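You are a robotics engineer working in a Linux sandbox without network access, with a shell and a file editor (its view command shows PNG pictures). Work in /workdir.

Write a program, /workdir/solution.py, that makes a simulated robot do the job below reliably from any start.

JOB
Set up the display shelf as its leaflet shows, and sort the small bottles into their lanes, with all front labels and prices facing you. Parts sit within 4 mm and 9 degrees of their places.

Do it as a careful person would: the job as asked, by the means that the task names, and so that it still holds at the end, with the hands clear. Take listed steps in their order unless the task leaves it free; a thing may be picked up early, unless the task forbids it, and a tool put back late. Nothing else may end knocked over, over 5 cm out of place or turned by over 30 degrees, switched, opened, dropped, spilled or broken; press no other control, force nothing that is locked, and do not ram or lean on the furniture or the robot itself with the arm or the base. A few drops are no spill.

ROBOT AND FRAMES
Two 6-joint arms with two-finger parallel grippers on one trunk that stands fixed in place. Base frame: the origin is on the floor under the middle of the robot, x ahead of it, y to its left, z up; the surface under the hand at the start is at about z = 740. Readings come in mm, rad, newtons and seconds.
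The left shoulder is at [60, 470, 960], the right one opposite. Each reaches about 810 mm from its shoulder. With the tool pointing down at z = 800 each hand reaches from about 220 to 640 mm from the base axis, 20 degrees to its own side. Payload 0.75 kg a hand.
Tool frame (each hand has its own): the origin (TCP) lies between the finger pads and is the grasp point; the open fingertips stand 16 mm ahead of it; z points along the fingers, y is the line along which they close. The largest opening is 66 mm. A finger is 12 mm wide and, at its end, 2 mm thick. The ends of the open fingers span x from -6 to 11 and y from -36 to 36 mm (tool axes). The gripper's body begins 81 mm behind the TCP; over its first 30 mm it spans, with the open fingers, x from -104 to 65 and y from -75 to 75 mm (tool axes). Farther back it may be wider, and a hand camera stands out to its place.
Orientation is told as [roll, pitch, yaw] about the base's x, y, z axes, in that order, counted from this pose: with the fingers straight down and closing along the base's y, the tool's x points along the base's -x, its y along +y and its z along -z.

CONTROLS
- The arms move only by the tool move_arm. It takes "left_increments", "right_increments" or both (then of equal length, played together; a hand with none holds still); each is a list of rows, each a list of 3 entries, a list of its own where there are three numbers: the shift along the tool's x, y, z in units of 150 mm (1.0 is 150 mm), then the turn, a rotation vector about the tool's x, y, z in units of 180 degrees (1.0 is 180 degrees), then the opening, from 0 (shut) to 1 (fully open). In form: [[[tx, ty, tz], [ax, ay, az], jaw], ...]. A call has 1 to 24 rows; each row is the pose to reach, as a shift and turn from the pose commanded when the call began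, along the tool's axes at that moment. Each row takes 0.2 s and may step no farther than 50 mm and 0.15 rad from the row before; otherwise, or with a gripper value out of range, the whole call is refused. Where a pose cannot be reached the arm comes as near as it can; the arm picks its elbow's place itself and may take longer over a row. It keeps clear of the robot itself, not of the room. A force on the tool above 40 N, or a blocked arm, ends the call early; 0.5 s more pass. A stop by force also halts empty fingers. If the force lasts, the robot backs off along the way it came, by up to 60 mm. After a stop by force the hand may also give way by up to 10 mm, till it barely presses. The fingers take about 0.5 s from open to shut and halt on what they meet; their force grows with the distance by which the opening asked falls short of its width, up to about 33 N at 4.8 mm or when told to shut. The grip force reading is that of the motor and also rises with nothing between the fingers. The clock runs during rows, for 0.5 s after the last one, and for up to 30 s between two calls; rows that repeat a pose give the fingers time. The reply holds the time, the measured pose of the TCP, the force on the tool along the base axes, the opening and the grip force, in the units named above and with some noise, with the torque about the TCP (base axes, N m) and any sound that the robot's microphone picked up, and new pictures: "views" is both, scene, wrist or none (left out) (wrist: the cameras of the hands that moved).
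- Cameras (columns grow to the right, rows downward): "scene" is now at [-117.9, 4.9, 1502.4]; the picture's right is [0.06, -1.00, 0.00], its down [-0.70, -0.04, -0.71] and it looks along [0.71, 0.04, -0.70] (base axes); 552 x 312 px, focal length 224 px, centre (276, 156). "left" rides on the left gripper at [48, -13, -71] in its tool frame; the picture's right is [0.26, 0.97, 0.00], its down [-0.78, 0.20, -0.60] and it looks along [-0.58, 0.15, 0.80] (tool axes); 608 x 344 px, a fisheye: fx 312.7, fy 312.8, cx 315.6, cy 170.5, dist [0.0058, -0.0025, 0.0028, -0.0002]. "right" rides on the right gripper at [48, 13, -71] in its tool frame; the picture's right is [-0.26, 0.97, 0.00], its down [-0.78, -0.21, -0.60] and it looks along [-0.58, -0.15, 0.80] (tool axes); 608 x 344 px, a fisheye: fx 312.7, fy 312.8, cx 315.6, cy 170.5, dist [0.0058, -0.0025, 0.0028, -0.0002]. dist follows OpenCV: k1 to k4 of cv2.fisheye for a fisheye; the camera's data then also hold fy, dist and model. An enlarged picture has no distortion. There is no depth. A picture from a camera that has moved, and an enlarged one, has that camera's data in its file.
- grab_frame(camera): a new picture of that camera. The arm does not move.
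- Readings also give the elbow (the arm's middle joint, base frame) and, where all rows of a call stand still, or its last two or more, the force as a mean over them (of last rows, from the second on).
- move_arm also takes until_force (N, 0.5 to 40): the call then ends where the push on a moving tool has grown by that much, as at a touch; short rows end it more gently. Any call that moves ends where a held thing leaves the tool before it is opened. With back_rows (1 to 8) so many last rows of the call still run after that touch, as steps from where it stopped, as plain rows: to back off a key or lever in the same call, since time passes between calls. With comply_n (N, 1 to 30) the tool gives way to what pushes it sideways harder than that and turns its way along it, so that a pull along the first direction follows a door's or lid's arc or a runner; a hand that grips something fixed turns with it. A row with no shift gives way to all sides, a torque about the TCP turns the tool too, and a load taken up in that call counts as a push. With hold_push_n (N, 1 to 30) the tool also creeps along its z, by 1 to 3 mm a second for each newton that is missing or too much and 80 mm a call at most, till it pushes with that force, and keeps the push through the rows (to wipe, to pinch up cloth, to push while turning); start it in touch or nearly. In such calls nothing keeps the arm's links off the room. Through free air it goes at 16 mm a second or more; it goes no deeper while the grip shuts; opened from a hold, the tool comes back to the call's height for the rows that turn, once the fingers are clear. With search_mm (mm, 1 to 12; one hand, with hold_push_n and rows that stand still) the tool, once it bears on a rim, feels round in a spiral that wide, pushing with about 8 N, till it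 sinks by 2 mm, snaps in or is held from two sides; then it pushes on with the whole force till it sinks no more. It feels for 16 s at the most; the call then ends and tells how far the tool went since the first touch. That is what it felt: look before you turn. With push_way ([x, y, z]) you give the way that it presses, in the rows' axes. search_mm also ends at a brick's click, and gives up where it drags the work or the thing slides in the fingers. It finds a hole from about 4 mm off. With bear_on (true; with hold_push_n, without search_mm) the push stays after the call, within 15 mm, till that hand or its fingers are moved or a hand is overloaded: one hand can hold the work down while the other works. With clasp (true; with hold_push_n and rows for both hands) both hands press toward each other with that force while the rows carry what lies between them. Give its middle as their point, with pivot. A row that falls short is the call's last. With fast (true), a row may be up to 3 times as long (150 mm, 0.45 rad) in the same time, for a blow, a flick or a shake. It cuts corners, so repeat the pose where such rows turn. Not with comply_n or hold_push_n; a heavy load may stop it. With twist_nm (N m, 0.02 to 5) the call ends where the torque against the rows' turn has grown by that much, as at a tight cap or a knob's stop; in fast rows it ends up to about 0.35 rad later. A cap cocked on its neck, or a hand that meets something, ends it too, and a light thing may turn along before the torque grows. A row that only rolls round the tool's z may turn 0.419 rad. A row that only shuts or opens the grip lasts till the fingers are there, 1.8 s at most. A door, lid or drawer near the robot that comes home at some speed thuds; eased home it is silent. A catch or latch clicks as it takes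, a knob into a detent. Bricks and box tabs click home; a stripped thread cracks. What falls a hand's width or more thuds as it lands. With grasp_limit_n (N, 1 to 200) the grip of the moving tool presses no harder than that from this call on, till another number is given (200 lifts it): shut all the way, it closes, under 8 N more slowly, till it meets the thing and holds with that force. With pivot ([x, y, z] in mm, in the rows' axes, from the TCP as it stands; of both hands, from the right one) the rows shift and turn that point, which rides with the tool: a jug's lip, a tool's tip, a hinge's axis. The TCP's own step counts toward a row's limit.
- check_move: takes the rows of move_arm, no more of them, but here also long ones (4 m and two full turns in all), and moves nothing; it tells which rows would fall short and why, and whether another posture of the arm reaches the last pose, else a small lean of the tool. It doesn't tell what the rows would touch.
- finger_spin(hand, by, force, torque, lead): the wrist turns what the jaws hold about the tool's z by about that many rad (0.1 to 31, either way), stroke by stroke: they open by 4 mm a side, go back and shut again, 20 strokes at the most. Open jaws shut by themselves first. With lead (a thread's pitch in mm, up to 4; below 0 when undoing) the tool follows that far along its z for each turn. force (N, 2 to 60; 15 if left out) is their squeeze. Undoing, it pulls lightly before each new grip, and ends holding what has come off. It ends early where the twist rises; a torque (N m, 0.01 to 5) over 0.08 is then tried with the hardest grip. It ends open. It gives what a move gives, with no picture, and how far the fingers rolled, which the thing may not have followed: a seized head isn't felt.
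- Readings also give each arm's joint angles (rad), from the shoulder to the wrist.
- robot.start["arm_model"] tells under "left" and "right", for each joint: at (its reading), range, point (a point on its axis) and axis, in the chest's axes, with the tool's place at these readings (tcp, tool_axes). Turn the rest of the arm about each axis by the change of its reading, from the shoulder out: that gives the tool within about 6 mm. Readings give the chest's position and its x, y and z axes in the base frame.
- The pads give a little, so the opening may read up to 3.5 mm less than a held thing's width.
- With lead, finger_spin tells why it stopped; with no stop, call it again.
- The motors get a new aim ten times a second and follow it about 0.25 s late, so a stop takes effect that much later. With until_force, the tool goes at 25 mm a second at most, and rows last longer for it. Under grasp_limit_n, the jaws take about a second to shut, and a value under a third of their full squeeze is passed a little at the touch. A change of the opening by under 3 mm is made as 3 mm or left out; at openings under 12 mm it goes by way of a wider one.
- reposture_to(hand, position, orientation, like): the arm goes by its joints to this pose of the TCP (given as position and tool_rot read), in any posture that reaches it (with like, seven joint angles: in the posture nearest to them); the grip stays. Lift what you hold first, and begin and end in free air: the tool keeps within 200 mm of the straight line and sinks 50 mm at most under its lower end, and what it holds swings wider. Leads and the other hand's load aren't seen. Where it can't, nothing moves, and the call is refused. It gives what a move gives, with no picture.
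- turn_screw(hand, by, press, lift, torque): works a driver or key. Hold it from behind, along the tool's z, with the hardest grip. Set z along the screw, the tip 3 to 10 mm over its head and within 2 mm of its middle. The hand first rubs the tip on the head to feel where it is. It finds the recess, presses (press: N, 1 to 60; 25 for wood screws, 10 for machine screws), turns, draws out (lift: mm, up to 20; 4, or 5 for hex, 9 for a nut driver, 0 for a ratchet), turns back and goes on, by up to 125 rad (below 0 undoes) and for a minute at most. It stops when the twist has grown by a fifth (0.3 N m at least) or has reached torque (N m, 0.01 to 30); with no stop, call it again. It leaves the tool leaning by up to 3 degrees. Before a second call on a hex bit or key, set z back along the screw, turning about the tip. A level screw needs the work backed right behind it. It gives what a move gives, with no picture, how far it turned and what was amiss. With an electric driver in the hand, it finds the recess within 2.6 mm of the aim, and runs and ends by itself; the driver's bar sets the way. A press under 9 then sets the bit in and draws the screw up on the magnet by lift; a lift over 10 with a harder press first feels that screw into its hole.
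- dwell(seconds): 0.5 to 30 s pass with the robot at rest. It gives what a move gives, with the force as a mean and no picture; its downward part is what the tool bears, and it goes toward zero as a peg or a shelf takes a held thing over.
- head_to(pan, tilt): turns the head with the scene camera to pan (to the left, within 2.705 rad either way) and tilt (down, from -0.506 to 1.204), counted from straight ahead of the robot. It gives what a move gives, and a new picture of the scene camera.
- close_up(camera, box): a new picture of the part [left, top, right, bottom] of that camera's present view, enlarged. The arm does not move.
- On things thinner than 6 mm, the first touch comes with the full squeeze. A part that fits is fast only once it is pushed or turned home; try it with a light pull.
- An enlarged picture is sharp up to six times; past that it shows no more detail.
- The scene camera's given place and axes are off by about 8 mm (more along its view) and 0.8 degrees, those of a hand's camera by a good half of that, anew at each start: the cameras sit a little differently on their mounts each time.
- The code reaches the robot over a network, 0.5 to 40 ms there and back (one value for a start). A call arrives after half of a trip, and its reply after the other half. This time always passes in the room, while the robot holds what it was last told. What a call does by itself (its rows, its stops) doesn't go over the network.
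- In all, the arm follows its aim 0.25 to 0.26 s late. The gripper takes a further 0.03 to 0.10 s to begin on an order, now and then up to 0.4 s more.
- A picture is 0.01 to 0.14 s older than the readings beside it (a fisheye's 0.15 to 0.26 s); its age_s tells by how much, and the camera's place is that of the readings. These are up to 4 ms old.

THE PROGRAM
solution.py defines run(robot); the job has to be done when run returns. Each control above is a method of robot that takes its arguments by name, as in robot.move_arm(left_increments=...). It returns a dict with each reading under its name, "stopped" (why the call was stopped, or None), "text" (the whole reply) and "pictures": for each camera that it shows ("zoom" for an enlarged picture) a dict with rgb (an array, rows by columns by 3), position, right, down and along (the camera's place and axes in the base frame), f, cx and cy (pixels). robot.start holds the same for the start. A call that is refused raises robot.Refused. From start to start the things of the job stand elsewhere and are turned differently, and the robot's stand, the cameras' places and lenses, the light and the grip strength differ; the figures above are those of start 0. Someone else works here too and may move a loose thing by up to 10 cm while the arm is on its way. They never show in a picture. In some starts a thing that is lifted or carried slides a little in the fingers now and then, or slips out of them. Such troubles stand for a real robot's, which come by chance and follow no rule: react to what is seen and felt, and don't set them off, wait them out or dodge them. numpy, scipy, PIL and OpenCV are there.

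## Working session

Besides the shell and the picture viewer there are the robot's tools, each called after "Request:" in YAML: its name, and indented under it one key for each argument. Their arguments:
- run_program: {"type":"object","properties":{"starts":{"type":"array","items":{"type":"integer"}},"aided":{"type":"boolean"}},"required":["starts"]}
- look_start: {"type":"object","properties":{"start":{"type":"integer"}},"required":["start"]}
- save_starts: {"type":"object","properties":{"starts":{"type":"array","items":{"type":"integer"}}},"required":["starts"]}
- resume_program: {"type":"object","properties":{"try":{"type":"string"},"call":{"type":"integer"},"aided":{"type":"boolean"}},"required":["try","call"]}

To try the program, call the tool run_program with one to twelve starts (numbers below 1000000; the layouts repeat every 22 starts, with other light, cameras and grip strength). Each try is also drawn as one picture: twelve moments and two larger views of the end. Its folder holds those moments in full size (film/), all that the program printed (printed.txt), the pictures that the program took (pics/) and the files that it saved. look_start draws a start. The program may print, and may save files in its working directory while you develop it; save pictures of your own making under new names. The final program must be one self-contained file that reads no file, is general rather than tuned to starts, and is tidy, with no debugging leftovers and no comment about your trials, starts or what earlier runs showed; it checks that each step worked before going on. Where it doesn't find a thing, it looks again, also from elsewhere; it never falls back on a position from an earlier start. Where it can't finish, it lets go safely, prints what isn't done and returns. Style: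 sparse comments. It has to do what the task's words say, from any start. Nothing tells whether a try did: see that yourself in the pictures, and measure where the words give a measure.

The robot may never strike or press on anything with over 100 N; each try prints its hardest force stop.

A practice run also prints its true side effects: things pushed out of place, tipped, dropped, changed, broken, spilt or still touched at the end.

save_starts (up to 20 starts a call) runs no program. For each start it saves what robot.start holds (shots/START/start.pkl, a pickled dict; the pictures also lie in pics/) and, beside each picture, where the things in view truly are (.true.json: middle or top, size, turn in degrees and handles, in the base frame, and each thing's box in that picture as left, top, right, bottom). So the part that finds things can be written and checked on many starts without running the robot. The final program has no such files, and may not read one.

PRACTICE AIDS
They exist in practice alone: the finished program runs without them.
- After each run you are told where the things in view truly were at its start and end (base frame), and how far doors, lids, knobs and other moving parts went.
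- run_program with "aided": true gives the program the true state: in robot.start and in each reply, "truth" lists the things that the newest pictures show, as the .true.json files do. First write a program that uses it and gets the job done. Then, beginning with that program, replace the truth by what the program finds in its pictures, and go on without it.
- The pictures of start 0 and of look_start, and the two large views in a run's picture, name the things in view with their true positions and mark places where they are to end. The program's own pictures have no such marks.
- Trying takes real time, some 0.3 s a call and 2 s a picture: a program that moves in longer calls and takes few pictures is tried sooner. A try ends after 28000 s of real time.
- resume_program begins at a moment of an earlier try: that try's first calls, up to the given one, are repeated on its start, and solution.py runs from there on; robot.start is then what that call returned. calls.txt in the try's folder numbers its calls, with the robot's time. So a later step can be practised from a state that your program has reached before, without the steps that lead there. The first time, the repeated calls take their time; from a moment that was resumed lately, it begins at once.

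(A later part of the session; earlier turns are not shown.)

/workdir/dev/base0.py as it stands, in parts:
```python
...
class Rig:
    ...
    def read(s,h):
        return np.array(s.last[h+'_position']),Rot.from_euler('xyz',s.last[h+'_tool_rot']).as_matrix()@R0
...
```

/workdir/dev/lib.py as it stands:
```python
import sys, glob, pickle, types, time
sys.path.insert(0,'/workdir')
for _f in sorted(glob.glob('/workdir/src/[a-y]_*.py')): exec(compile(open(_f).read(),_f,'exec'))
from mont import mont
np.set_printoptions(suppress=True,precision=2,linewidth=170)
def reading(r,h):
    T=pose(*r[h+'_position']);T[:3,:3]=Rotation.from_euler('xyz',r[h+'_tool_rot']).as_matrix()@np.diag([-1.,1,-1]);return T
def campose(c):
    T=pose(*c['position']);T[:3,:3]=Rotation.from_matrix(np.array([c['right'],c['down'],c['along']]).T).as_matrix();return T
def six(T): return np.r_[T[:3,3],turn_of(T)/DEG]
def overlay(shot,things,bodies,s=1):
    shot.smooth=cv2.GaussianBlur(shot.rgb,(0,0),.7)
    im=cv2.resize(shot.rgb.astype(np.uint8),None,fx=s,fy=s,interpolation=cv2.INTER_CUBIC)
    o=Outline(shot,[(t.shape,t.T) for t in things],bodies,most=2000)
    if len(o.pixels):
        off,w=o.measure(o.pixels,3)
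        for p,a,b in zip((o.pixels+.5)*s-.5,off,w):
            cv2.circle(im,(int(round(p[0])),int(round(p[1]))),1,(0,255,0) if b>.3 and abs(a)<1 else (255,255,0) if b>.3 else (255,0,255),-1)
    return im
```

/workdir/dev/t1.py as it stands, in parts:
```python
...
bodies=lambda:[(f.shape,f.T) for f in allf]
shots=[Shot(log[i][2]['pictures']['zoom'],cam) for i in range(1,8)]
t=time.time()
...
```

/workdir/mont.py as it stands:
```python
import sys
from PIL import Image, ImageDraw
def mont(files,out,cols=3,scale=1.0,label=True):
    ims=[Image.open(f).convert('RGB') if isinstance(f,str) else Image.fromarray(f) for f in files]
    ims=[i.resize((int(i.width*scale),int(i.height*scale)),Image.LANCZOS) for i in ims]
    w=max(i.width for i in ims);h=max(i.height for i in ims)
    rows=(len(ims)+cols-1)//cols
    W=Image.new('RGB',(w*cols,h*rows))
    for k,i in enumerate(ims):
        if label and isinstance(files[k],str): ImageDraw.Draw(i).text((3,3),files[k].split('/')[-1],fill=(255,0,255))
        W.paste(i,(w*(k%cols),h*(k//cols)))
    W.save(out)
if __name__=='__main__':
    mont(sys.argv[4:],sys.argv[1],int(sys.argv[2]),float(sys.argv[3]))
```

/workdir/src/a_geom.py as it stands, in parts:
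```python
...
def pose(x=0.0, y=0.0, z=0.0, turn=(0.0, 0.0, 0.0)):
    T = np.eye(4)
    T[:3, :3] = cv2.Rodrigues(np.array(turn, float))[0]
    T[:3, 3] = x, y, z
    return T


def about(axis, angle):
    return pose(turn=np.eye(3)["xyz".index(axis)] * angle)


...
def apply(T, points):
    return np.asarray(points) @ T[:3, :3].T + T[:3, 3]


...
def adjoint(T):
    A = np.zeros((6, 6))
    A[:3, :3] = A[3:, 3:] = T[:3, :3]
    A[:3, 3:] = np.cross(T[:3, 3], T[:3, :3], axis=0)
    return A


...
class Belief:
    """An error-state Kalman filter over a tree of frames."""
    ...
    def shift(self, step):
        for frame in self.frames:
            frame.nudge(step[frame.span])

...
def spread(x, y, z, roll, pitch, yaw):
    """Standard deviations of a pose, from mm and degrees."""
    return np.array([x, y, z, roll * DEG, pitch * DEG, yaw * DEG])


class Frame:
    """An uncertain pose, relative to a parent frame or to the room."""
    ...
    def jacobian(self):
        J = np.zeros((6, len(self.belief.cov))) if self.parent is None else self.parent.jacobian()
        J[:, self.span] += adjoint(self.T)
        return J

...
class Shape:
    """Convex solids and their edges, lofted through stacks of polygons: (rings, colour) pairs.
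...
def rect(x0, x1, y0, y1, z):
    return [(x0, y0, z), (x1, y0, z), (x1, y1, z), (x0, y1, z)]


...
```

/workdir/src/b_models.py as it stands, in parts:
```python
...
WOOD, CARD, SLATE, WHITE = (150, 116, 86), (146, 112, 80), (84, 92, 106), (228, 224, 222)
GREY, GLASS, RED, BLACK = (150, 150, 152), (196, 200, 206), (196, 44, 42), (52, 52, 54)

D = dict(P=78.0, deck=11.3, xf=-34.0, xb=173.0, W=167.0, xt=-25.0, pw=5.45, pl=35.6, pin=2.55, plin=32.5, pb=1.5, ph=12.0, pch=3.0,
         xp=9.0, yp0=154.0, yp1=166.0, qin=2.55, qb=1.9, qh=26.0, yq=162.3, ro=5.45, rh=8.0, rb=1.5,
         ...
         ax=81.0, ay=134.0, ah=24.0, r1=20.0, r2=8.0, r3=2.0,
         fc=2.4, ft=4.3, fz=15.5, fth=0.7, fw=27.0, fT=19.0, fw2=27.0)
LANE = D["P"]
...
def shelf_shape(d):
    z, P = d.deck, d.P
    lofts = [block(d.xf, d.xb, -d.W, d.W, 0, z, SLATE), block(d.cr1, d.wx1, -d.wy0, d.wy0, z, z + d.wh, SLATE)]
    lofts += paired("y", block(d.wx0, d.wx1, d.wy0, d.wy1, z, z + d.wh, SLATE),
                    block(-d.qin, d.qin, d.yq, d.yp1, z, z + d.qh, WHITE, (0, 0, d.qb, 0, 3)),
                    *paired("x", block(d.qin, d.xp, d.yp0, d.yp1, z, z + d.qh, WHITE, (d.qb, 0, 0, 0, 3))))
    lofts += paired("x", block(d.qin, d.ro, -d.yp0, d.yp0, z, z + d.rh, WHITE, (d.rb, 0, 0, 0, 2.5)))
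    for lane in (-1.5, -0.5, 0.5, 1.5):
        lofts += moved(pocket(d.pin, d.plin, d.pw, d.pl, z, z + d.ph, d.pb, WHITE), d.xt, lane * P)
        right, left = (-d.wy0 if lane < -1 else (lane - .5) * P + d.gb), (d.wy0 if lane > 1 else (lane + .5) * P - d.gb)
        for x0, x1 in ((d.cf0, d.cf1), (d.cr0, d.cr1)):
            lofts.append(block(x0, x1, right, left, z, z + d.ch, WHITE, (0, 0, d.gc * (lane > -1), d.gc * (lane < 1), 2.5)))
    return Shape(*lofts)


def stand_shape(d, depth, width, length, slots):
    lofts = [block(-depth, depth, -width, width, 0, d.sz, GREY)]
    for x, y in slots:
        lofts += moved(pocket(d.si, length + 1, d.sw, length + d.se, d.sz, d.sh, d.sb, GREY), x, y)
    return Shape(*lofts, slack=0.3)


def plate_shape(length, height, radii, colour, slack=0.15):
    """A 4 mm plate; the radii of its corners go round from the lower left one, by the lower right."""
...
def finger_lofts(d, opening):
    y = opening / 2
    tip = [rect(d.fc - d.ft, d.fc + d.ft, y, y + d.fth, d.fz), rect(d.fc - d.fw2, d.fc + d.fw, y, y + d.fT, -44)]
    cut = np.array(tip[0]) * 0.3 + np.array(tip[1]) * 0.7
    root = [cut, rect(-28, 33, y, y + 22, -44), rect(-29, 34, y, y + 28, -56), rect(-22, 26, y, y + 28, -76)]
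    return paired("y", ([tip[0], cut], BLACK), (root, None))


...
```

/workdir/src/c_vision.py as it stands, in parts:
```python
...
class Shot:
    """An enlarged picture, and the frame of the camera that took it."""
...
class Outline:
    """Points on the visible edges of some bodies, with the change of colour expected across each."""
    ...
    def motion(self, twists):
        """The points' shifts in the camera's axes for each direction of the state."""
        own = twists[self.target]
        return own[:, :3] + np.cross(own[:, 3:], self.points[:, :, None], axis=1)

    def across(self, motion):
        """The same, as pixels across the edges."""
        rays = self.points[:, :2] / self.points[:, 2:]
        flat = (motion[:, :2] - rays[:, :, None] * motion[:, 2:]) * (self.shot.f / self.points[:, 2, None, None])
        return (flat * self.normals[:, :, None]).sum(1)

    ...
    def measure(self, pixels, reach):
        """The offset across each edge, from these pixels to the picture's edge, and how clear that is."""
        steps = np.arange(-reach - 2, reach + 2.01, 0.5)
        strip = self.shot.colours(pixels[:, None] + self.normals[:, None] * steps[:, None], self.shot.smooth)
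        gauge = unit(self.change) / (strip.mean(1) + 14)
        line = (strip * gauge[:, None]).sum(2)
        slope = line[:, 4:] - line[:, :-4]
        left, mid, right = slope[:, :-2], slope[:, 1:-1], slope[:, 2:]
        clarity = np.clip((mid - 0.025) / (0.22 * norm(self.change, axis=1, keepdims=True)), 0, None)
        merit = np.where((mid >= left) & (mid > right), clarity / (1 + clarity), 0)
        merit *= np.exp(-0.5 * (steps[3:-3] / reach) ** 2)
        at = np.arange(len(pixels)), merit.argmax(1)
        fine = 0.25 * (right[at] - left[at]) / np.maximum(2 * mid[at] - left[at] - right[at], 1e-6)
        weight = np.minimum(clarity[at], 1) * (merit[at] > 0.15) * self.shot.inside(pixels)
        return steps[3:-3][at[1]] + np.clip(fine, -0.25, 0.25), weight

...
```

```bash
cd /workdir/dev; sed -i 's/for i in range(1,8)\]/for i in range(5,12)]/' t1.py; python3 t1.py 3 v | awk 'NR<14 || (NR>28 && NR<40) || NR>54'; python3 -c "
import pickle
log=pickle.load(open('/workdir/runs/006_start8/log.pkl','rb'))
ks=set()
for i,(n,k,r) in enumerate(log):
    for a in r:
        if a not in ks and i>1: print(i,a,str(r[a])[:300])
        ks.add(a)
"
```

```text
0.8582315263640387 0.7406850606526243 0.7731654940494234 0.7961595961203705 0.8080787236900292 0.5205724239349365
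[411.34 -35.29 740.    -0.    -0.    -0.01] [-4.01 -7.04 -6.57  0.44  0.1   0.07]
14 left 0.28 0.82 [ 1.8 -0.5 -3.6] [-1.   1.1  1.5] [-0.3 -0.5  1.3  0.   0.  -0. ] 0.3
16 left 0.41 0.84 [ 1.  -1.2 -3.1] [-1.   1.3  1.4] [ 0.9  1.   2.5 -0.2 -0.  -0.1] 0.3
18 left 0.31 0.83 [ 1.4 -0.5 -3.8] [-1.4  1.1  1.5] [-0.1 -0.7  1.3  0.1  0.  -0. ] 0.3
20 left 0.34 0.76 [ 2.3 -1.  -3.6] [-0.9  1.   1.6] [-0.1 -0.2  1.6  0.   0.  -0.1] 0.3
22 left 0.32 0.67 [ 1.2 -0.2 -3.7] [-1.2  0.7  1.5] [-0.8 -0.1  1.2  0.   0.  -0. ] 0.3
24 left 0.34 0.87 [ 0.9 -0.4 -4.2] [-1.6  0.7  1.4] [ 0.3 -1.   1.2  0.1  0.1 -0. ] 0.3
26 left 0.29 0.79 [ 2.4 -0.5 -3.8] [-0.7  1.2  1.7] [-0.3  0.1  1.6  0.   0.  -0.1] 0.3
28 left 0.35 0.8 [ 2.8 -1.4 -3.5] [-0.6  1.   1.5] [ 0.3  0.1  1.7  0.   0.  -0.1] 0.3
30 left 0.32 0.79 [ 2.6 -0.6 -3.4] [-0.8  1.2  1.5] [-0.3  0.2  1.5  0.   0.  -0.1] 0.3
32 left 0.37 0.83 [ 3.  -2.  -3.5] [-0.9  0.9  1.7] [ 0.6 -0.4  1.6 -0.   0.  -0.1] 0.3
34 left 0.38 0.82 [ 3.3 -0.3 -3.8] [-1.3  1.3  1.5] [-0.   0.1  1.8  0.   0.  -0.1] 0.3
69 right 0.32 0.7 [  5.   -4.1 -11.6] [ 3.4  2.2 -4.4] [ 2.5 -0.3  4.1  0.1 -0.1  0.1] 0.3
71 right 0.23 0.69 [  4.6  -6.9 -12.1] [ 3.5  1.5 -3.8] [ 1.1 -0.6  5.1  0.1 -0.1  0.1] 0.3
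73 right 0.29 0.76 [ 8.7  1.1 -9.3] [ 2.5  2.4 -4.7] [ 1.7  0.5  4.3  0.1 -0.   0.2] 0.3
75 right 0.35 0.74 [  7.6  -4.4 -10.7] [ 3.4  2.6 -4.6] [ 2.3  0.2  4.4  0.  -0.1  0.2] 0.3
77 right 0.32 0.72 [  4.3   3.9 -11.2] [ 1.7  1.9 -4.3] [ 1.2 -0.9  4.3  0.1  0.   0.2] 0.3
79 right 0.24 0.74 [  0.2   0.9 -15.4] [ 3.   1.3 -4.4] [ 2.8 -2.   4.4  0.   0.   0.2] 0.3
81 right 0.25 0.76 [ 3.9  6.1 -9.2] [ 1.8  2.1 -4.7] [ 0.7 -0.4  4.1  0.  -0.   0.2] 0.2
83 right 0.2 0.76 [  6.6   3.7 -10. ] [ 1.9  1.9 -4.4] [1.2 0.4 4.3 0.  0.  0.2] 0.3
85 right 0.36 0.79 [  0.1   1.4 -15.3] [ 2.   0.4 -4.3] [ 1.9 -1.3  5.   0.   0.   0.2] 0.3
87 right 0.44 0.45 [7.7 0.1 8.4] [ 2.8  6.3 -4.3] [ 0.   3.6 -0.3  0.3 -0.1  0.1] 0.3
89 right 0.33 0.72 [  0.7   5.5 -11.9] [ 2.1  1.3 -4.4] [ 1.2 -1.2  4.4  0.   0.   0.2] 0.2
[0.82 0.84 0.83 0.76 0.67 0.87 0.79 0.8  0.79 0.83 0.82 0.77 0.85 0.78 0.85 0.77 0.77 0.84 0.84 0.8  0.79 0.83 0.78 0.76 0.78 0.78 0.7  0.69 0.76 0.74 0.72 0.74 0.76
 0.76 0.79 0.45 0.72 0.78 0.77 0.74 0.81 0.73 0.73 0.73 0.74 0.73 0.71 0.71 0.79 0.72 0.76 0.76]
3 right joints allow a turn about the tool's z of [2.094, -3.84]
5 1.76 times; it has an f, cx and cy of its own 
6 5.58 times; it has an f, cx and cy of its own 
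7 6.73 times; it has an f, cx and cy of its own 
8 6.20 times; it has an f, cx and cy of its own 
9 4.68 times; it has an f, cx and cy of its own 
13 left_mean force [-6.76, 10.67, -2.54]
13 right_mean force [-0.56, 0.79, -0.14]
14 1.09 times; it has an f, cx and cy of its own 
51 left hand out of reach, approached as far as the arm can row 1 (row 1: joint 6 at its end (1 is at the shoulder); short by 8.0 mm and 0.14 rad)
63 stops so far 1, the hardest at 40 N
63 stopped in row 15 (left hand) the force on the tool passed its limit at 40 N (the readings are from after the stop); the commanded pose is now the measured one
84 right hand out of reach, approached as far as the arm can row 6 (row 6: joint 6 at its end (1 is at the shoulder); short by 10.0 mm and 0.052 rad)
```

View /workdir/m.png

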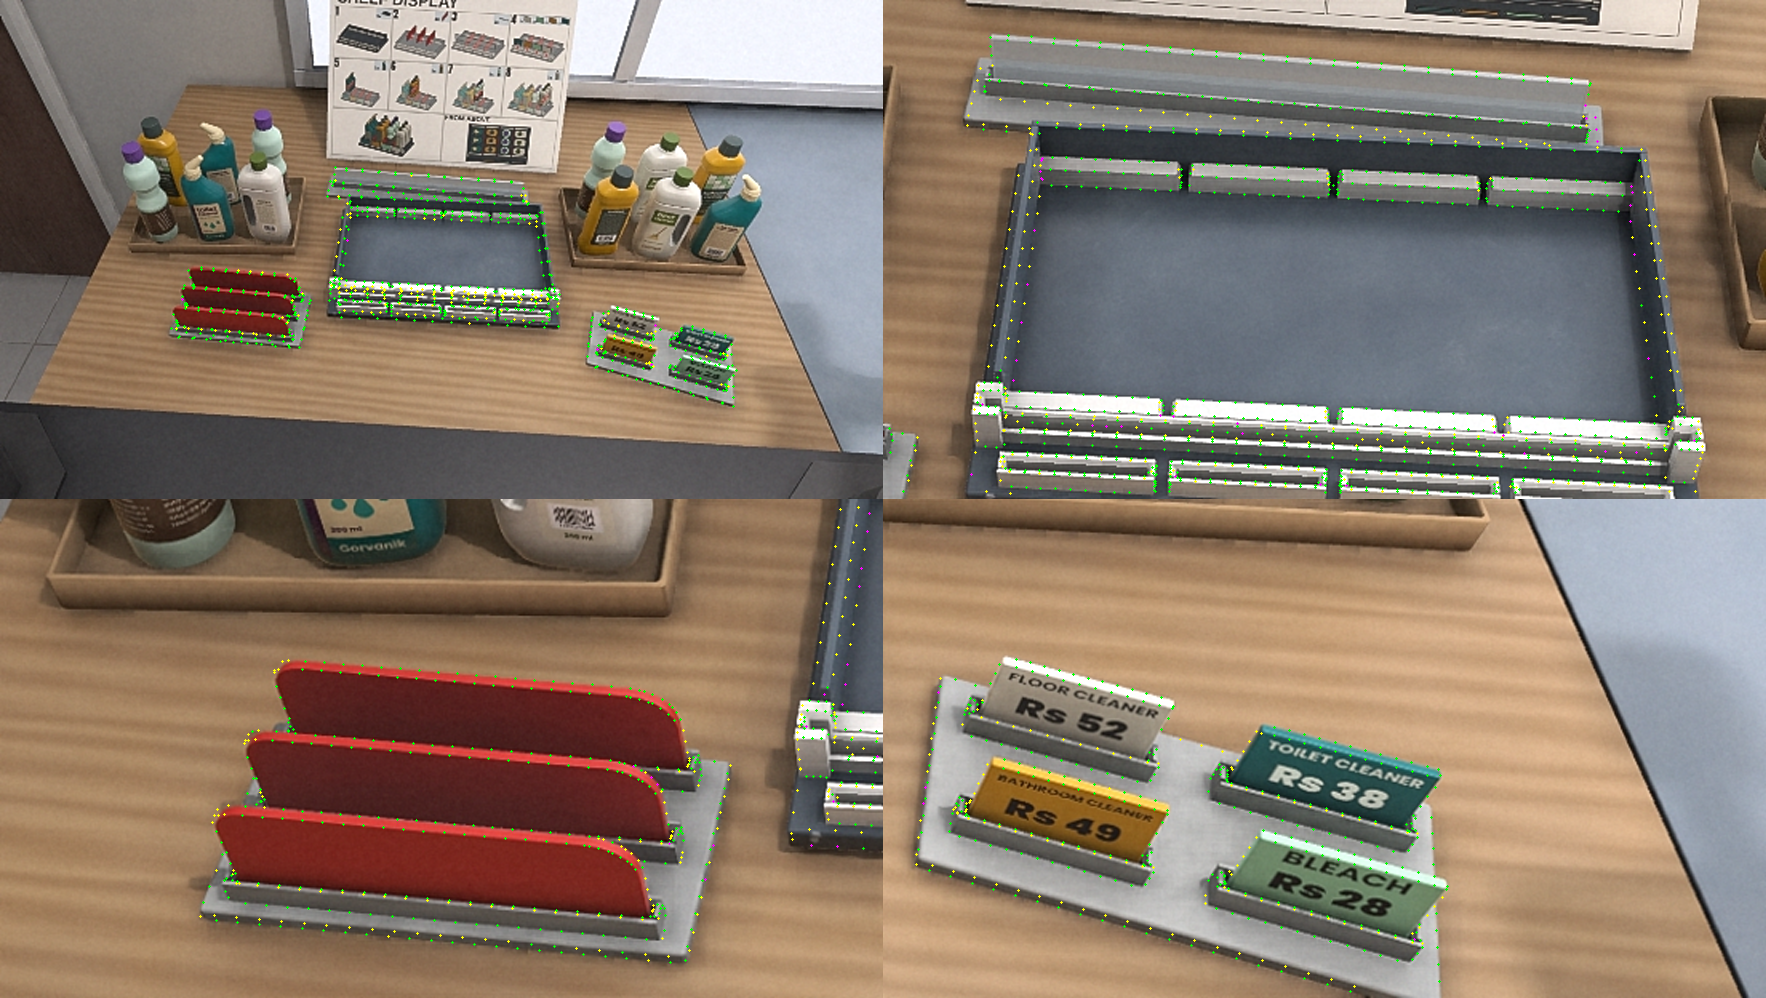

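View /workdir/m1.png

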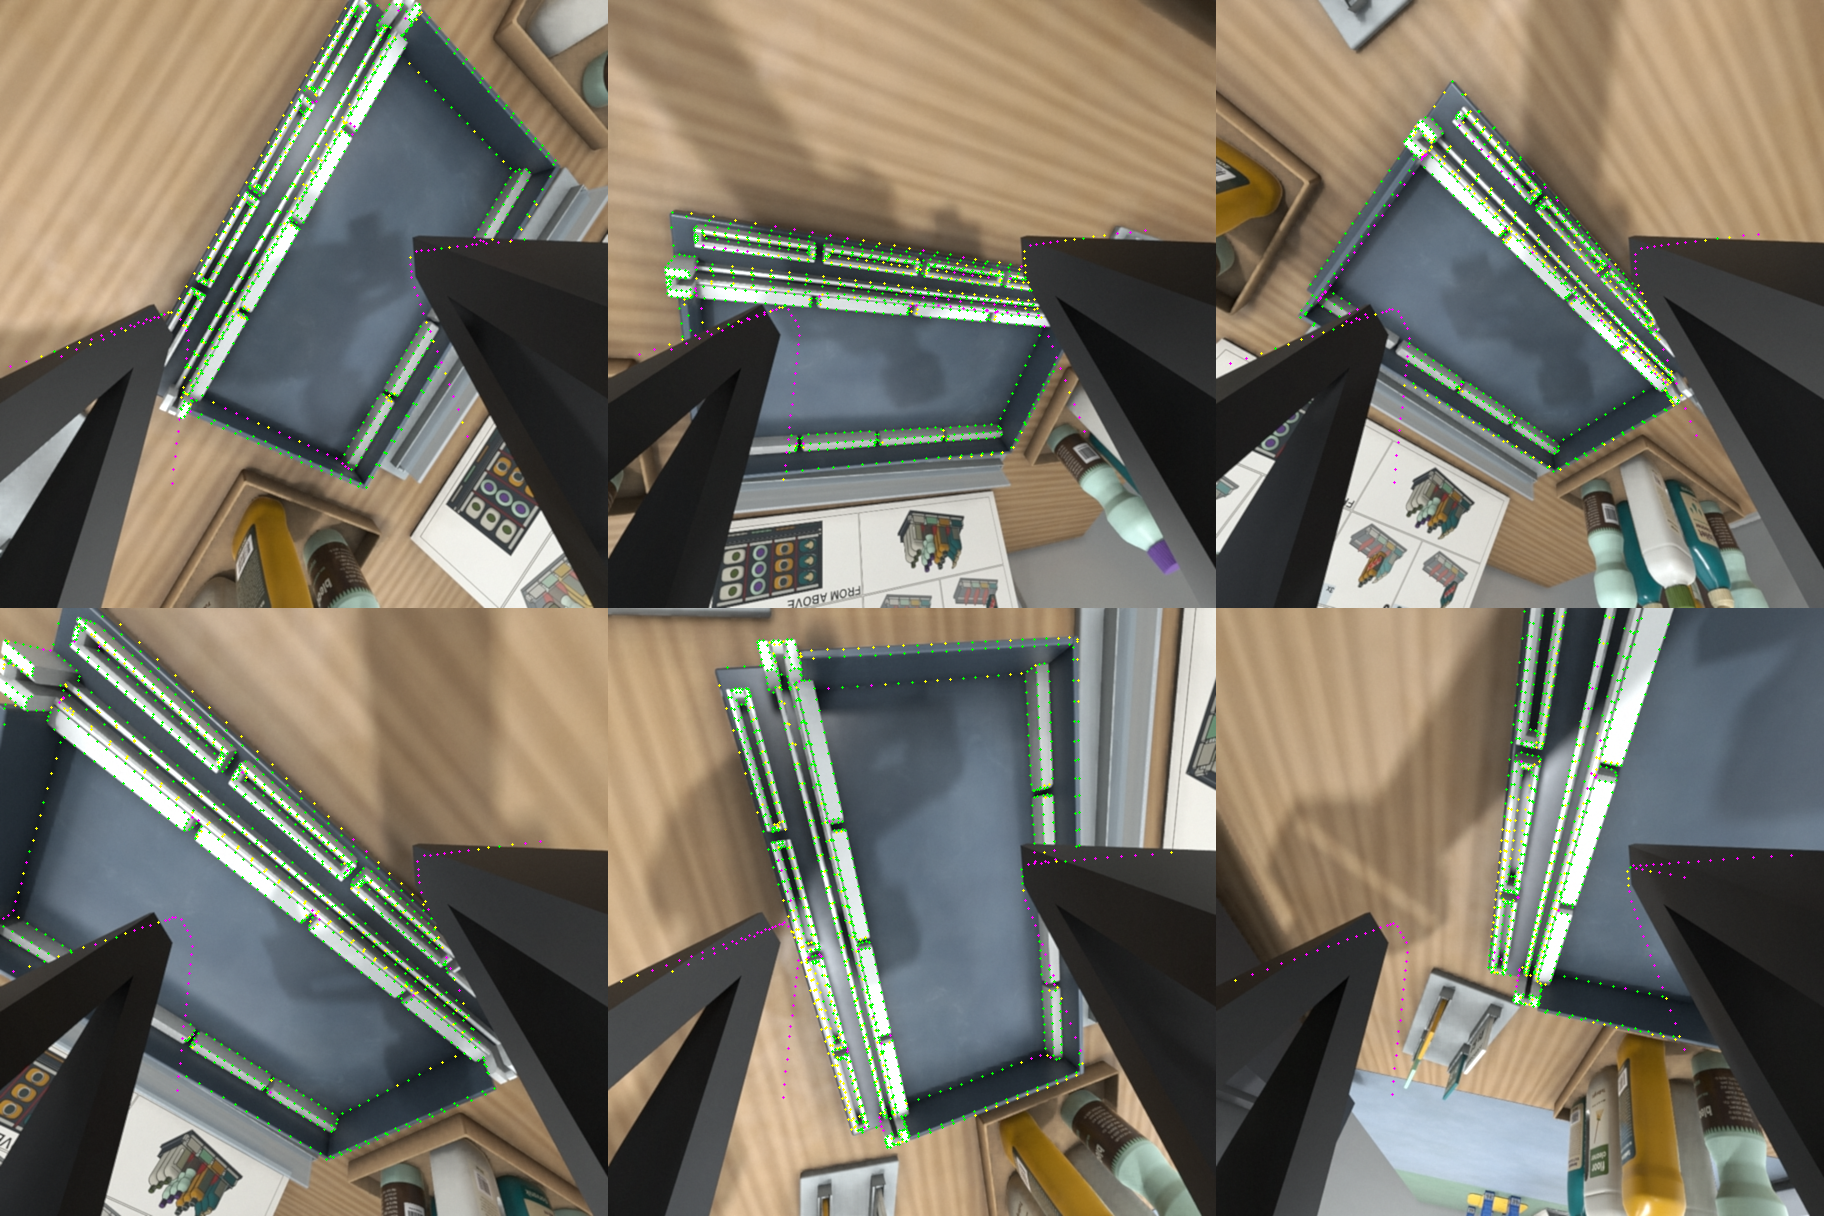

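```bash
cd /workdir; python3 - <<'E'
s=open('src/b_models.py').read()
s=s.replace("fc=2.4, ft=4.3, fz=15.5, fth=0.7, fw=27.0, fT=19.0, fw2=27.0)","fc=2.6, ft=5.2, fz=16.0, fth=0.7, fw=27.0, fT=24.0, fw2=27.0, fI=8.0, fy=0.3)")
s=s.replace("rect(d.fc - d.ft, d.fc + d.ft, y, y + d.fth, d.fz), rect(d.fc - d.fw2, d.fc + d.fw, y, y + d.fT, -44)]","rect(d.fc - d.ft, d.fc + d.ft, y + d.fy, y + d.fy + d.fth, d.fz), rect(d.fc - d.fw2, d.fc + d.fw, y + d.fI, y + d.fT, -44)]")
s=s.replace("rect(-28, 33, y, y + 22, -44), rect(-29, 34, y, y + 28, -56), rect(-22, 26, y, y + 28, -76)","rect(-27, 32, y + 6, y + 26, -44), rect(-29, 34, y + 7, y + 30, -54), rect(-22, 28, y + 7, y + 30, -76)")
open('src/b_models.py','w').write(s)
E
cat > dev/calib.py <<'E'
from lib import *
def calibrate(B,items,par,names,iters=6,sig=2.,reach=(5,4,3,2,2,2,2,2,2,2,2,2),sigs={}):
    """items: (shot, things, bodies). things have .build(d)"""
    P0=np.diag(B.cov).copy()+1e-10; n=len(P0); tot=np.zeros(n+len(names)); prec=np.r_[1/P0,[1/sigs.get(k,sig)**2 for k in names]]
    fr=[f for f in B.frames if hasattr(f,'build')]
    for it in range(iters+1):
        cache={}
        for f in fr:
            if f.build not in cache:
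                s=f.build(types.SimpleNamespace(**par)); J=np.zeros((len(s.edges),2,3,len(names)))
                if it<iters:
                  for j,k in enumerate(names):
                    e=f.build(types.SimpleNamespace(**dict(par,**{k:par[k]+1e-3}))).edges
                    if e.shape==s.edges.shape: J[...,j]=(e[:,:2]-s.edges[:,:2])/1e-3
                cache[f.build]=s,J
            f.shape,f.J=cache[f.build]
        if it==iters: break
        A=np.diag(prec);b=-prec*tot;R=[]
        for shot,things,bodies in items:
            rgb=shot.rgb; shot.rgb=rgb.astype(np.float32); shot.smooth=cv2.GaussianBlur(shot.rgb,(0,0),.7)
            o=Outline(shot,[(t.shape,t.T) for t in things],bodies(),most=1500)
            if len(o.points)>10:
                C=shot.camera
                rows=np.array([adjoint(inv(C.T))@(t.jacobian()-C.jacobian()) for t in things]); cols=np.flatnonzero(np.abs(rows).sum((0,1))>1e-9)
                M=np.zeros((len(o.points),3,len(names)))
                for k,t in enumerate(things):
                    m=o.target==k; S=inv(C.T)@t.T; p=apply(inv(S),o.points[m]).astype(np.float32); a=t.shape.edges[:,0].astype(np.float32);d=t.shape.edges[:,1].astype(np.float32)-a
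                    s=np.clip(((p[:,None]-a)*d).sum(2)/((d*d).sum(1)+1e-9),0,1); e=norm(a+s[...,None]*d-p[:,None],axis=2).argmin(1); s=s[np.arange(len(e)),e][:,None,None]
                    M[m]=S[:3,:3]@(t.J[e,0]*(1-s)+t.J[e,1]*s)
                H=np.c_[o.across(o.motion(rows[:,:,cols])),o.across(M)]; cols=np.r_[cols,n+np.arange(len(names))]
                off,w=o.measure(o.pixels,reach[it]); R.append(np.abs(off[w>.3])); w=w/(1+(off/(reach[it]/2))**2)**2*.5
                A[np.ix_(cols,cols)]+=H.T*w@H; b[cols]+=H.T*w@off
            shot.rgb=rgb; shot.smooth=None
        x=np.linalg.solve(A,b); tot+=x; B.shift(x[:n])
        for j,k in enumerate(names): par[k]+=x[n+j]
    sd=np.sqrt(np.diag(inv(A)))[n:]
    print('median',np.median(np.concatenate(R)).round(3))
    print(', '.join(f'{k}={par[k]:.2f}'+(f'({s:.1f})' if s>.15 else '') for k,s in zip(names,sd)))
def small(s): s.rgb=s.rgb.astype(np.uint8); s.smooth=None; return s
E
cat > dev/cal_finger.py <<'E'
from calib import *
d=types.SimpleNamespace(**D);B=Belief();items=[];builds={};cams=[]
def add(p,r,h):
    w=r[h+'_grip_width']
    H=Frame(B,reading(r,h),spread(0,0,0,0,0,0)); H.build=builds.setdefault(w,lambda d,w=w:Shape(*finger_lofts(d,w),slack=.3)); H.shape=H.build(d)
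    C=Frame(B,inv(H.T)@campose(p),spread(3,3,7,.4,.4,.4),parent=H); C.nom=C.local;cams.append(C); H.local=pose(0,0,1000)@inv(C.local)@about('x',0); H.local=pose(0,0,1000,(np.pi,0,0))@inv(C.local)
    s=Shot(p,C);b=lambda:[(H.shape,H.T)];P=B.cov.copy();q=fit(s,[H],b,.5);B.cov=P
    if q and q>.5: items.append((small(s),[H],b))
    else: cams.pop(); print('miss',h,q)
for S in range(0,24):
    r=pickle.load(open(f'/workdir/shots/{S}/start.pkl','rb'))
    for h in('left','right'):
        p=r['pictures'][h];K=np.array([[p['f'],0,p['cx']-.5],[0,p['fy'],p['cy']-.5],[0,0,1]]);K2=np.array([[330,0,303.5],[0,330,169.5],[0,0,1]])
        add(dict(p,f=330,cx=304,cy=170,rgb=cv2.fisheye.undistortImage(p['rgb'],K,np.array(p['dist']),Knew=K2,new_size=(608,360))),r,h)
log=pickle.load(open('/workdir/runs/005_start3/log.pkl','rb'))
for i in(5,7,13,15):
    for _ in range(3): add(log[i][2]['pictures']['zoom'],log[i-1][2],log[i][1]['camera'])
calibrate(B,items,D,'fc ft fz fth fw fT fw2 fI fy'.split(),7,4)
E=np.array([six(inv(c.nom)@c.local) for c in cams]);print(E[:-12].mean(0),E[:-12].std(0),abs(E).max(0));print(E[-12::3])
ims=[]
for s,t,b in items[-12::3]: s.rgb=s.rgb.astype(np.float32); ims.append(overlay(s,t,b())[150:])
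mont(ims,'/workdir/m.png',2,.8)
E
cat > dev/cal_shelf.py <<'E'
from calib import *
d=types.SimpleNamespace(**D);B=Belief();items=[]
bs=[lambda d:stand_shape(d,d.sx,d.sy,80,[(-d.dp,0),(0,0),(d.dp,0)]),lambda d:stand_shape(d,d.gx,d.gy,161,[(0,0)]),lambda d:stand_shape(d,d.tx,d.ty,32,[(a*d.tpx,b*d.tpy) for a in(-1,1) for b in (-1,1)])]
cols=[RED]*3+[GLASS,(20,120,130),(225,150,20),(150,220,165),(232,222,210)]
def F(T,sg,b,parent=None):
    f=Frame(B,T,sg,parent,b(d));f.build=b;return f
for S in(3,8,1):
    log=pickle.load(open(f'/workdir/runs/006_start{S}/log.pkl','rb'));sT,cT,Ts,out=pickle.load(open(f'loc{S}.pkl','rb'));tr=log[0][2]['truth']
    cam=Frame(B,cT,spread(6,6,10,.6,.6,.6));sg=spread(3,3,.01,.01,.01,1)
    fs=[F(sT,sg,shelf_shape)]+[F(T,sg,b) for T,b in zip(Ts,bs)]
    fs+=[F(Ts[3+i],spread(1,1,.05,.02,1,.4),lambda d,t=t,i=i:plate_shape(t['size'][0],t['size'][2],(2,2,d.r1,d.r2) if i<3 else (1,1,d.r3,d.r3),cols[i])) for i,t in enumerate(tr[:8])]
    for f in fs[4:]: f.local[2,3]=748
    b=lambda fs=fs:[(f.shape,f.T) for f in fs]
    for i in(6,7,8): items.append((small(Shot(log[i][2]['pictures']['zoom'],cam)),fs,b))
    for i,h,q,T,L in out:
        if q and q>.7 and i%3:
            C=Frame(B,T,spread(9,9,9,3,3,3)); fl=Shape(*[(r,None) for r,c in finger_lofts(d,62)])
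            items.append((small(Shot(log[i][2]['pictures']['zoom'],C)),fs,lambda b=b,C=C,L=L:b()+[(fl,C.T@inv(L))]))
    del log
print(len(items))
calibrate(B,items,D,[k for k in D if k[0] not in 'fa'],5)
E
cd dev; rm -f ../m*.png; python3 cal_finger.py
```

```text
miss left 0.49956520962675804
miss left 0.4440425210940864
miss left 0.45221105589858607
miss left 0.48764539253171174
miss left 0.47690893817430746
miss left 0.46235028104920683
median 0.72
fc=2.85(0.8), ft=5.02, fz=16.28(1.4), fth=-0.42(0.7), fw=26.37(0.7), fT=24.46(2.6), fw2=26.99(0.7), fI=7.11(0.6), fy=0.45(0.5)
[ 0.45 -0.77  2.2  -0.25  0.06  0.05] [2.62 2.72 6.39 0.12 0.12 0.22] [ 4.78  5.36 11.83  0.47  0.31  0.54]
[[ 0.8  -1.38 -0.78 -0.38  0.01 -0.  ]
 [ 0.69 -1.36 -3.09 -0.21  0.06  0.17]
 [ 3.4  -1.48  9.6  -0.24  0.14  0.18]
 [ 3.47 -1.69  7.95 -0.3   0.14  0.04]]
```

View /workdir/m.png

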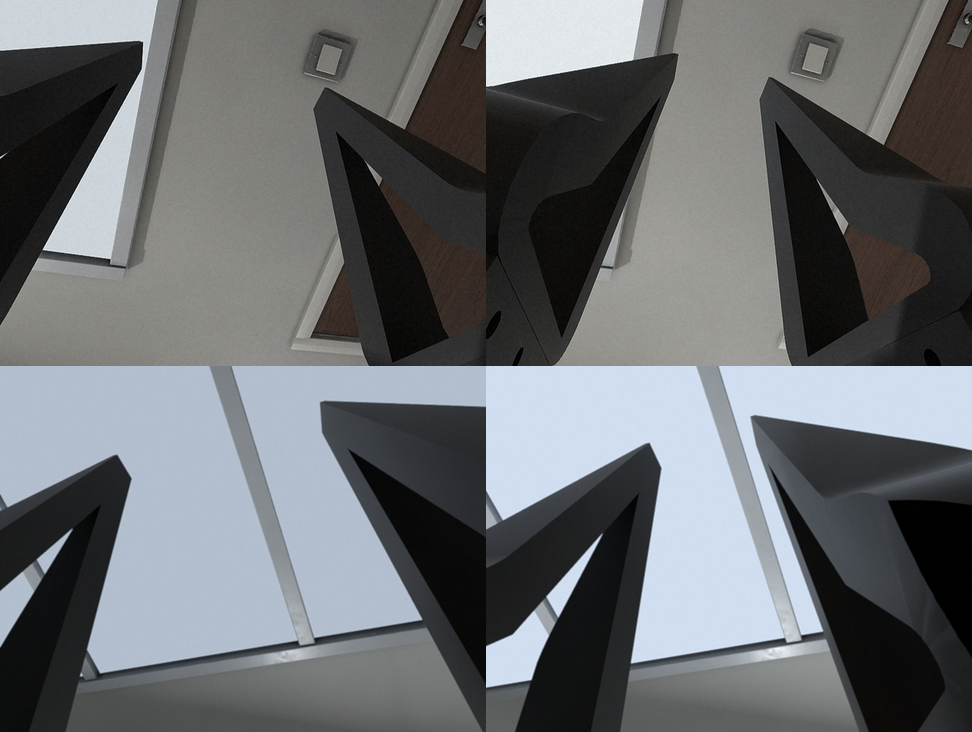

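```bash
cd /workdir; sed -i 's/(52, 52, 54)/(4, 4, 4)/' src/b_models.py; sed -i 's/(0.22 \* norm(self.change, axis=1, keepdims=True))/(0.22 * np.minimum(norm(self.change, axis=1), 1.5)[:, None])/' src/c_vision.py; cd dev; sed -i "s/'fc ft fz fth fw/'fc ft fz fw/" cal_finger.py; rm -f ../m*.png; python3 cal_finger.py
```

```text
miss left 0.490669208983139
miss left 0.46265365572187733
miss left 0.461855811685952
miss left 0.478981191219956
median 0.196
fc=3.07(0.8), ft=5.04, fz=16.32(1.3), fw=24.80(0.6), fT=19.07(1.9), fw2=26.80(0.6), fI=6.69(0.5), fy=0.42(0.4)
[ 0.55 -0.82  2.05 -0.26  0.05  0.05] [2.63 2.92 6.08 0.13 0.11 0.25] [ 5.13  6.65 11.94  0.57  0.28  0.67]
[[ 0.82 -1.36 -0.62 -0.3   0.02 -0.02]
 [ 0.72 -1.05 -2.89 -0.22  0.01  0.09]
 [ 3.44 -1.32  9.75 -0.08  0.09  0.25]
 [ 3.42 -1.64  8.27 -0.24  0.13  0.16]]
```

View /workdir/m.png

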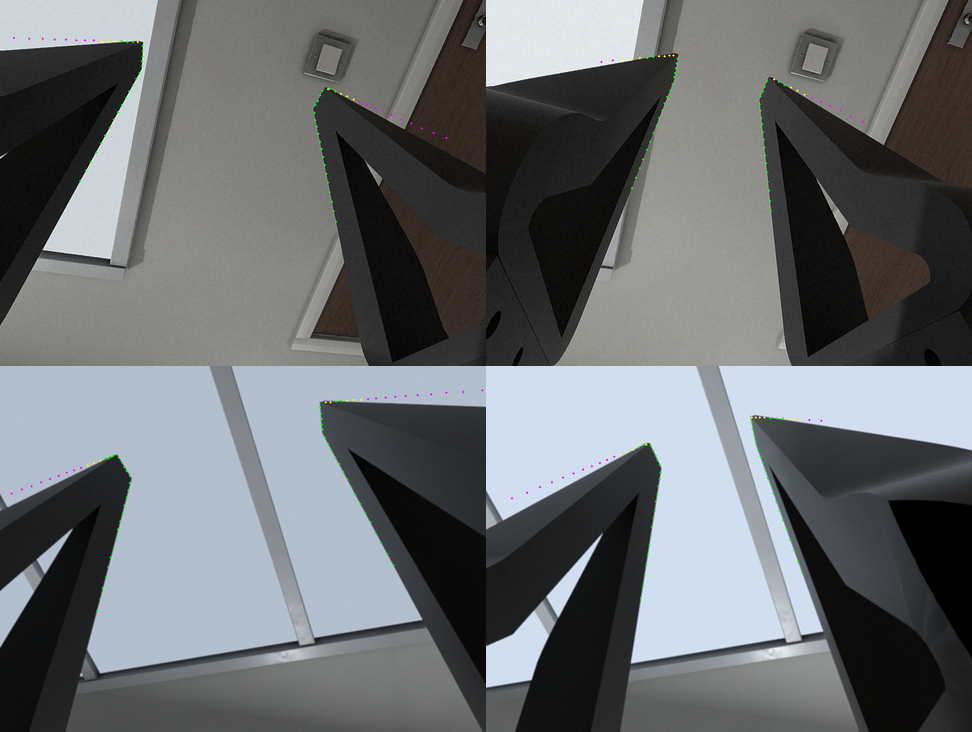

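```bash
cd /workdir; sed -i 's/fc=2.6, ft=5.2, fz=16.0, fth=0.7, fw=27.0, fT=24.0, fw2=27.0, fI=8.0, fy=0.3/fc=3.0, ft=5.0, fz=16.0, fth=0.8, fw=22.5, fT=21.0, fw2=26.8, fI=6.7, fy=0.0/' src/b_models.py; cd dev; python3 - <<'E'
s=open('cal_finger.py').read()
s=s.replace("calibrate(B,items,D,'fc ft fz fw fT fw2 fI fy'.split(),7,4)","""for j in(-12,-6):
    s0,t0,b0=items[j]
    for k in range(j+1,j+6):
        s,t,b=items[k]; s.camera=s0.camera; t[0].local=t0[0].local
calibrate(B,items,D,'fc ft fz fth fw fT fw2 fI fy'.split(),10,4,(12,10,8,6,4,3,2,2,2,2),dict(fth=.1))""")
open('cal_finger.py','w').write(s)
E
rm -f ../m*.png; python3 cal_finger.py; cp ../m.png ../f.png; python3 t1.py 8; python3 t1.py 1; python3 t1.py 3; python3 cal_shelf.py
```

```text
median 0.142
fc=3.64(0.6), ft=5.06, fz=15.79(0.8), fth=1.01, fw=17.00(0.3), fT=28.25(0.7), fw2=25.86(0.4), fI=5.62, fy=-0.12
[ 0.54 -0.96  2.43 -0.25  0.02  0.08] [2.47 2.85 5.96 0.16 0.14 0.3 ] [ 5.09  6.68 12.75  0.58  0.33  0.9 ]
[[ 0.83 -1.04  0.2   0.02  0.09 -0.09]
 [ 0.57 -1.07 -1.13 -0.24  0.07 -0.  ]
 [ 3.46 -1.01 10.4   0.23 -0.07  0.41]
 [ 3.49 -1.59  9.79 -0.18  0.02  0.19]]
0.810275248466898 0.7415060356684133 0.7812619333044873 0.7339411721759669 0.7991390459054698 0.4078254699707031
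[411.56  15.22 740.     0.    -0.    -0.04] [-0.25 -0.02 -3.92  0.27  0.07  0.1 ]
[0.78 0.81 0.84 0.75 0.67 0.87 0.79 0.82 0.79 0.81 0.81 0.83 0.81 0.76 0.69 0.83 0.76 0.8  0.82 0.82 0.83 0.84 0.78 0.82 0.84 0.77 0.74 0.78 0.8  0.79 0.83 0.79 0.78
 0.8  0.81 0.86 0.8  0.8  0.8  0.86 0.85 0.79 0.81 0.84 0.84 0.82 0.83 0.8  0.78 0.76 0.77 0.77]
0.8281070205602966 0.7648677191531797 0.6922500841139091 0.7715487100987923 0.8253023920321642 0.4281895160675049
[411.54  65.33 740.     0.    -0.     0.02] [-2.97  4.55 -7.1   0.44  0.59 -0.23]
[0.7  0.79 0.82 0.78 0.6  0.8  0.77 0.78 0.73 0.73 0.74 0.77 0.79 0.84 0.69 0.6  0.78 0.81 0.71 0.74 0.78 0.78 0.78 0.76 0.84 0.78 0.79 0.77 0.8  0.78 0.81 0.8  0.8
 0.8  0.81 0.86 0.87 0.88 0.62 0.84 0.97 0.92 0.91 0.74 0.73 0.82 0.59 0.58 0.6  0.6  0.6  0.48]
0.8578547290932557 0.740532816979478 0.7715170876728087 0.7991317735056398 0.8086510774347156 0.4884631633758545
[411.34 -35.28 740.    -0.    -0.    -0.01] [-4.22 -7.05 -6.55  0.44  0.11  0.07]
[0.82 0.84 0.83 0.75 0.67 0.87 0.79 0.8  0.8  0.83 0.82 0.78 0.87 0.78 0.86 0.77 0.75 0.85 0.84 0.8  0.79 0.83 0.78 0.76 0.78 0.78 0.72 0.61 0.78 0.74 0.74 0.75 0.77
 0.74 0.79 0.7  0.72 0.78 0.77 0.71 0.81 0.74 0.73 0.73 0.75 0.72 0.7  0.7  0.79 0.74 0.76 0.77]
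105
median 0.266
P=78.11, deck=15.08, xf=-34.61, xb=173.32(0.6), W=167.50, xt=-25.06, pw=5.65, pl=35.76, pin=2.44, plin=32.56, pb=1.34, ph=11.78, pch=3.00(2.0), xp=9.11, yp0=154.05, yp1=166.27, qin=2.51, qb=1.85, qh=25.77, yq=162.14, ro=5.69, rh=7.86, rb=0.80, cf0=6.10, cf1=15.10, cr0=158.90, cr1=168.14, ch=11.86, gb=2.44, gc=1.37, wy0=154.19, wy1=157.88, wh=34.46, wx0=9.13, wx1=171.59, sx=44.56, sy=95.28, sz=7.02, sw=5.43, sh=18.88, se=4.06, si=2.56, sb=0.84, dp=33.98, tx=44.76, ty=94.78, tpx=24.03, tpy=47.95, gx=24.82, gy=174.22, r1=17.16(0.6), r2=12.48(0.5), r3=1.73(0.3)
```

View /workdir/f.png

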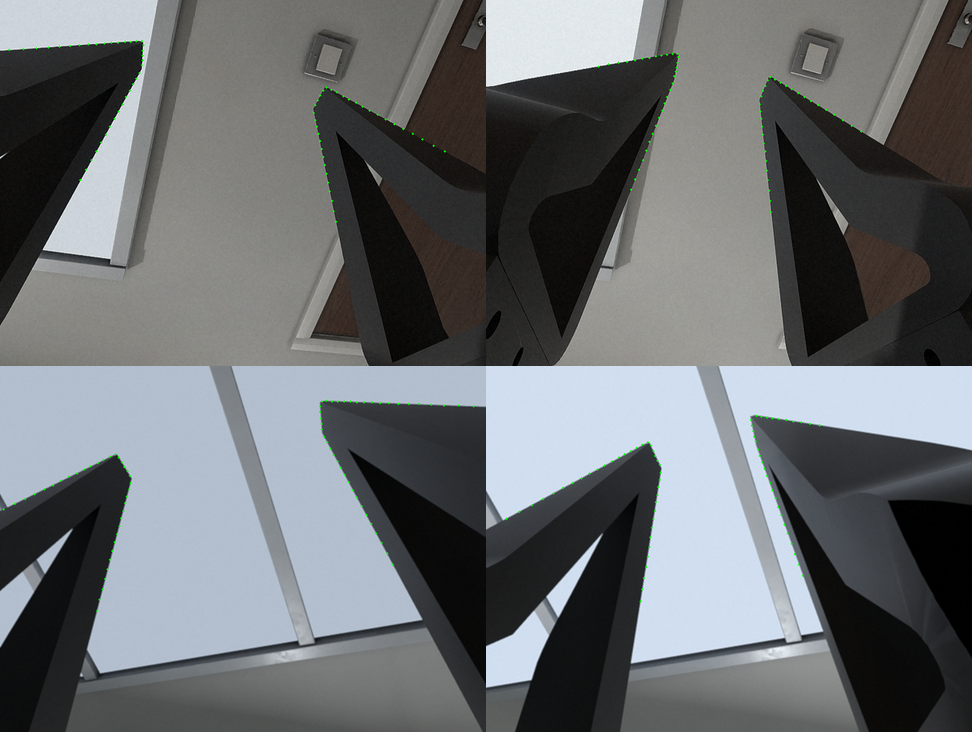

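```bash
cd /workdir; cat > dev/setd.py <<'E'
import re,sys
s=open('/workdir/src/b_models.py').read()
a=s.index('D = dict(');b=s.index('LANE =');t=s[a:b]
for k,v in re.findall(r'(\w+)=(-?[\d.]+)',sys.stdin.read()): t=re.sub(r'\b'+k+r'=-?[\d.]+',k+'='+v,t)
open('/workdir/src/b_models.py','w').write(s[:a]+t+s[b:])
E
sed -i 's/pch=3.0/z0=4.0, z1=2.0/; s/-d.W, d.W, 0, z, SLATE/-d.W, d.W, d.z0, z, SLATE/; s/-width, width, 0, d.sz, GREY/-width, width, d.z1, d.sz, GREY/' src/b_models.py
echo "fc=3.64, ft=5.06, fz=15.79, fth=1.01, fw=17.00, fT=28.25, fw2=25.86, fI=5.62, fy=-0.12 P=78.0, deck=15.5, xf=-34.61, xb=173.32, W=167.50, xt=-25.06, pw=5.65, pl=35.76, pin=2.44, plin=32.56, pb=1.34, ph=11.78, xp=9.11, yp0=154.05, yp1=166.27, qin=2.51, qb=1.85, qh=25.77, yq=162.14, ro=5.69, rh=7.86, rb=0.80, cf0=6.10, cf1=15.10, cr0=158.90, cr1=168.14, ch=11.86, gb=2.44, gc=1.37, wy0=154.19, wy1=157.88, wh=34.46, wx0=9.13, wx1=171.59, sx=44.56, sy=95.28, sz=7.8, sw=5.43, sh=19.6, se=4.06, si=2.56, sb=0.84, dp=33.98, tx=44.76, ty=94.78, tpx=24.03, tpy=47.95, gx=24.82, gy=174.22, r1=20.5, r2=12.48, r3=1.73" | python3 dev/setd.py
cd dev; for k in 1 2; do for s in 8 1 3; do python3 t1.py $s | head -2; done; python3 cal_shelf.py | tee /dev/stderr | python3 setd.py; done
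```

```text
0.8225007317936586 0.8269605417995503 0.9711020307958923 0.8142323705852853 0.9009239890244511 0.4452033042907715
[409.19  15.42 740.    -0.     0.    -0.03] [-0.23  1.74 -5.78  0.43  0.05  0.11]
0.8382048354689332 0.8578795120200657 0.9268707239694396 0.8240872396105077 0.9163305031041928 0.4537534713745117
[409.01  65.43 740.     0.    -0.     0.01] [-4.15  6.04 -7.57  0.56  0.66 -0.22]
0.8512769346392258 0.8414027925464732 0.9627192966012112 0.8529524662618234 0.8895918583772287 0.3802003860473633
[408.82 -35.05 740.    -0.     0.    -0.  ] [-5.1  -4.98 -7.68  0.61  0.16  0.05]
0.809946067373693 0.8351145295332721 0.9712480138559543 0.8255448348261936 0.9115530664925847 0.40130162239074707
[408.09  15.38 740.    -0.     0.    -0.02] [-0.16  2.04 -6.1   0.44  0.05  0.1 ]
0.8365872553108296 0.8622325979251843 0.9131284144097084 0.8361769027944205 0.9163867049203268 0.42255353927612305
[408.03  65.42 740.    -0.    -0.     0.02] [-3.82  6.19 -8.06  0.57  0.63 -0.22]
0.8485724821386855 0.8392900958367366 0.9633898024533827 0.8504734325034063 0.8961243801541937 0.4093012809753418
[407.79 -34.94 740.     0.     0.     0.  ] [-4.81 -4.87 -8.06  0.61  0.14  0.04]107
median 0.254
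P=78.06, deck=16.67, xf=-34.57, xb=173.19(0.6), W=167.41, xt=-25.02, pw=5.65, pl=35.74, pin=2.44, plin=32.55, pb=1.33, ph=11.79, z0=1.10, z1=0.06, xp=9.10, yp0=153.94, yp1=166.16, qin=2.51, qb=1.85, qh=25.78, yq=162.04, ro=5.66, rh=7.83, rb=0.73, cf0=6.14, cf1=15.14, cr0=158.81, cr1=168.05, ch=11.83, gb=2.44, gc=1.37, wy0=154.09, wy1=157.82, wh=34.40, wx0=9.17, wx1=171.56, sx=44.77, sy=95.25, sz=8.16, sw=6.09, sh=20.21, se=4.02, si=3.05, sb=1.13, dp=34.04, tx=44.58, ty=94.88, tpx=24.00, tpy=48.00, gx=24.98, gy=174.34, r1=17.52(0.5), r2=13.18(0.5), r3=0.02(0.3)
```

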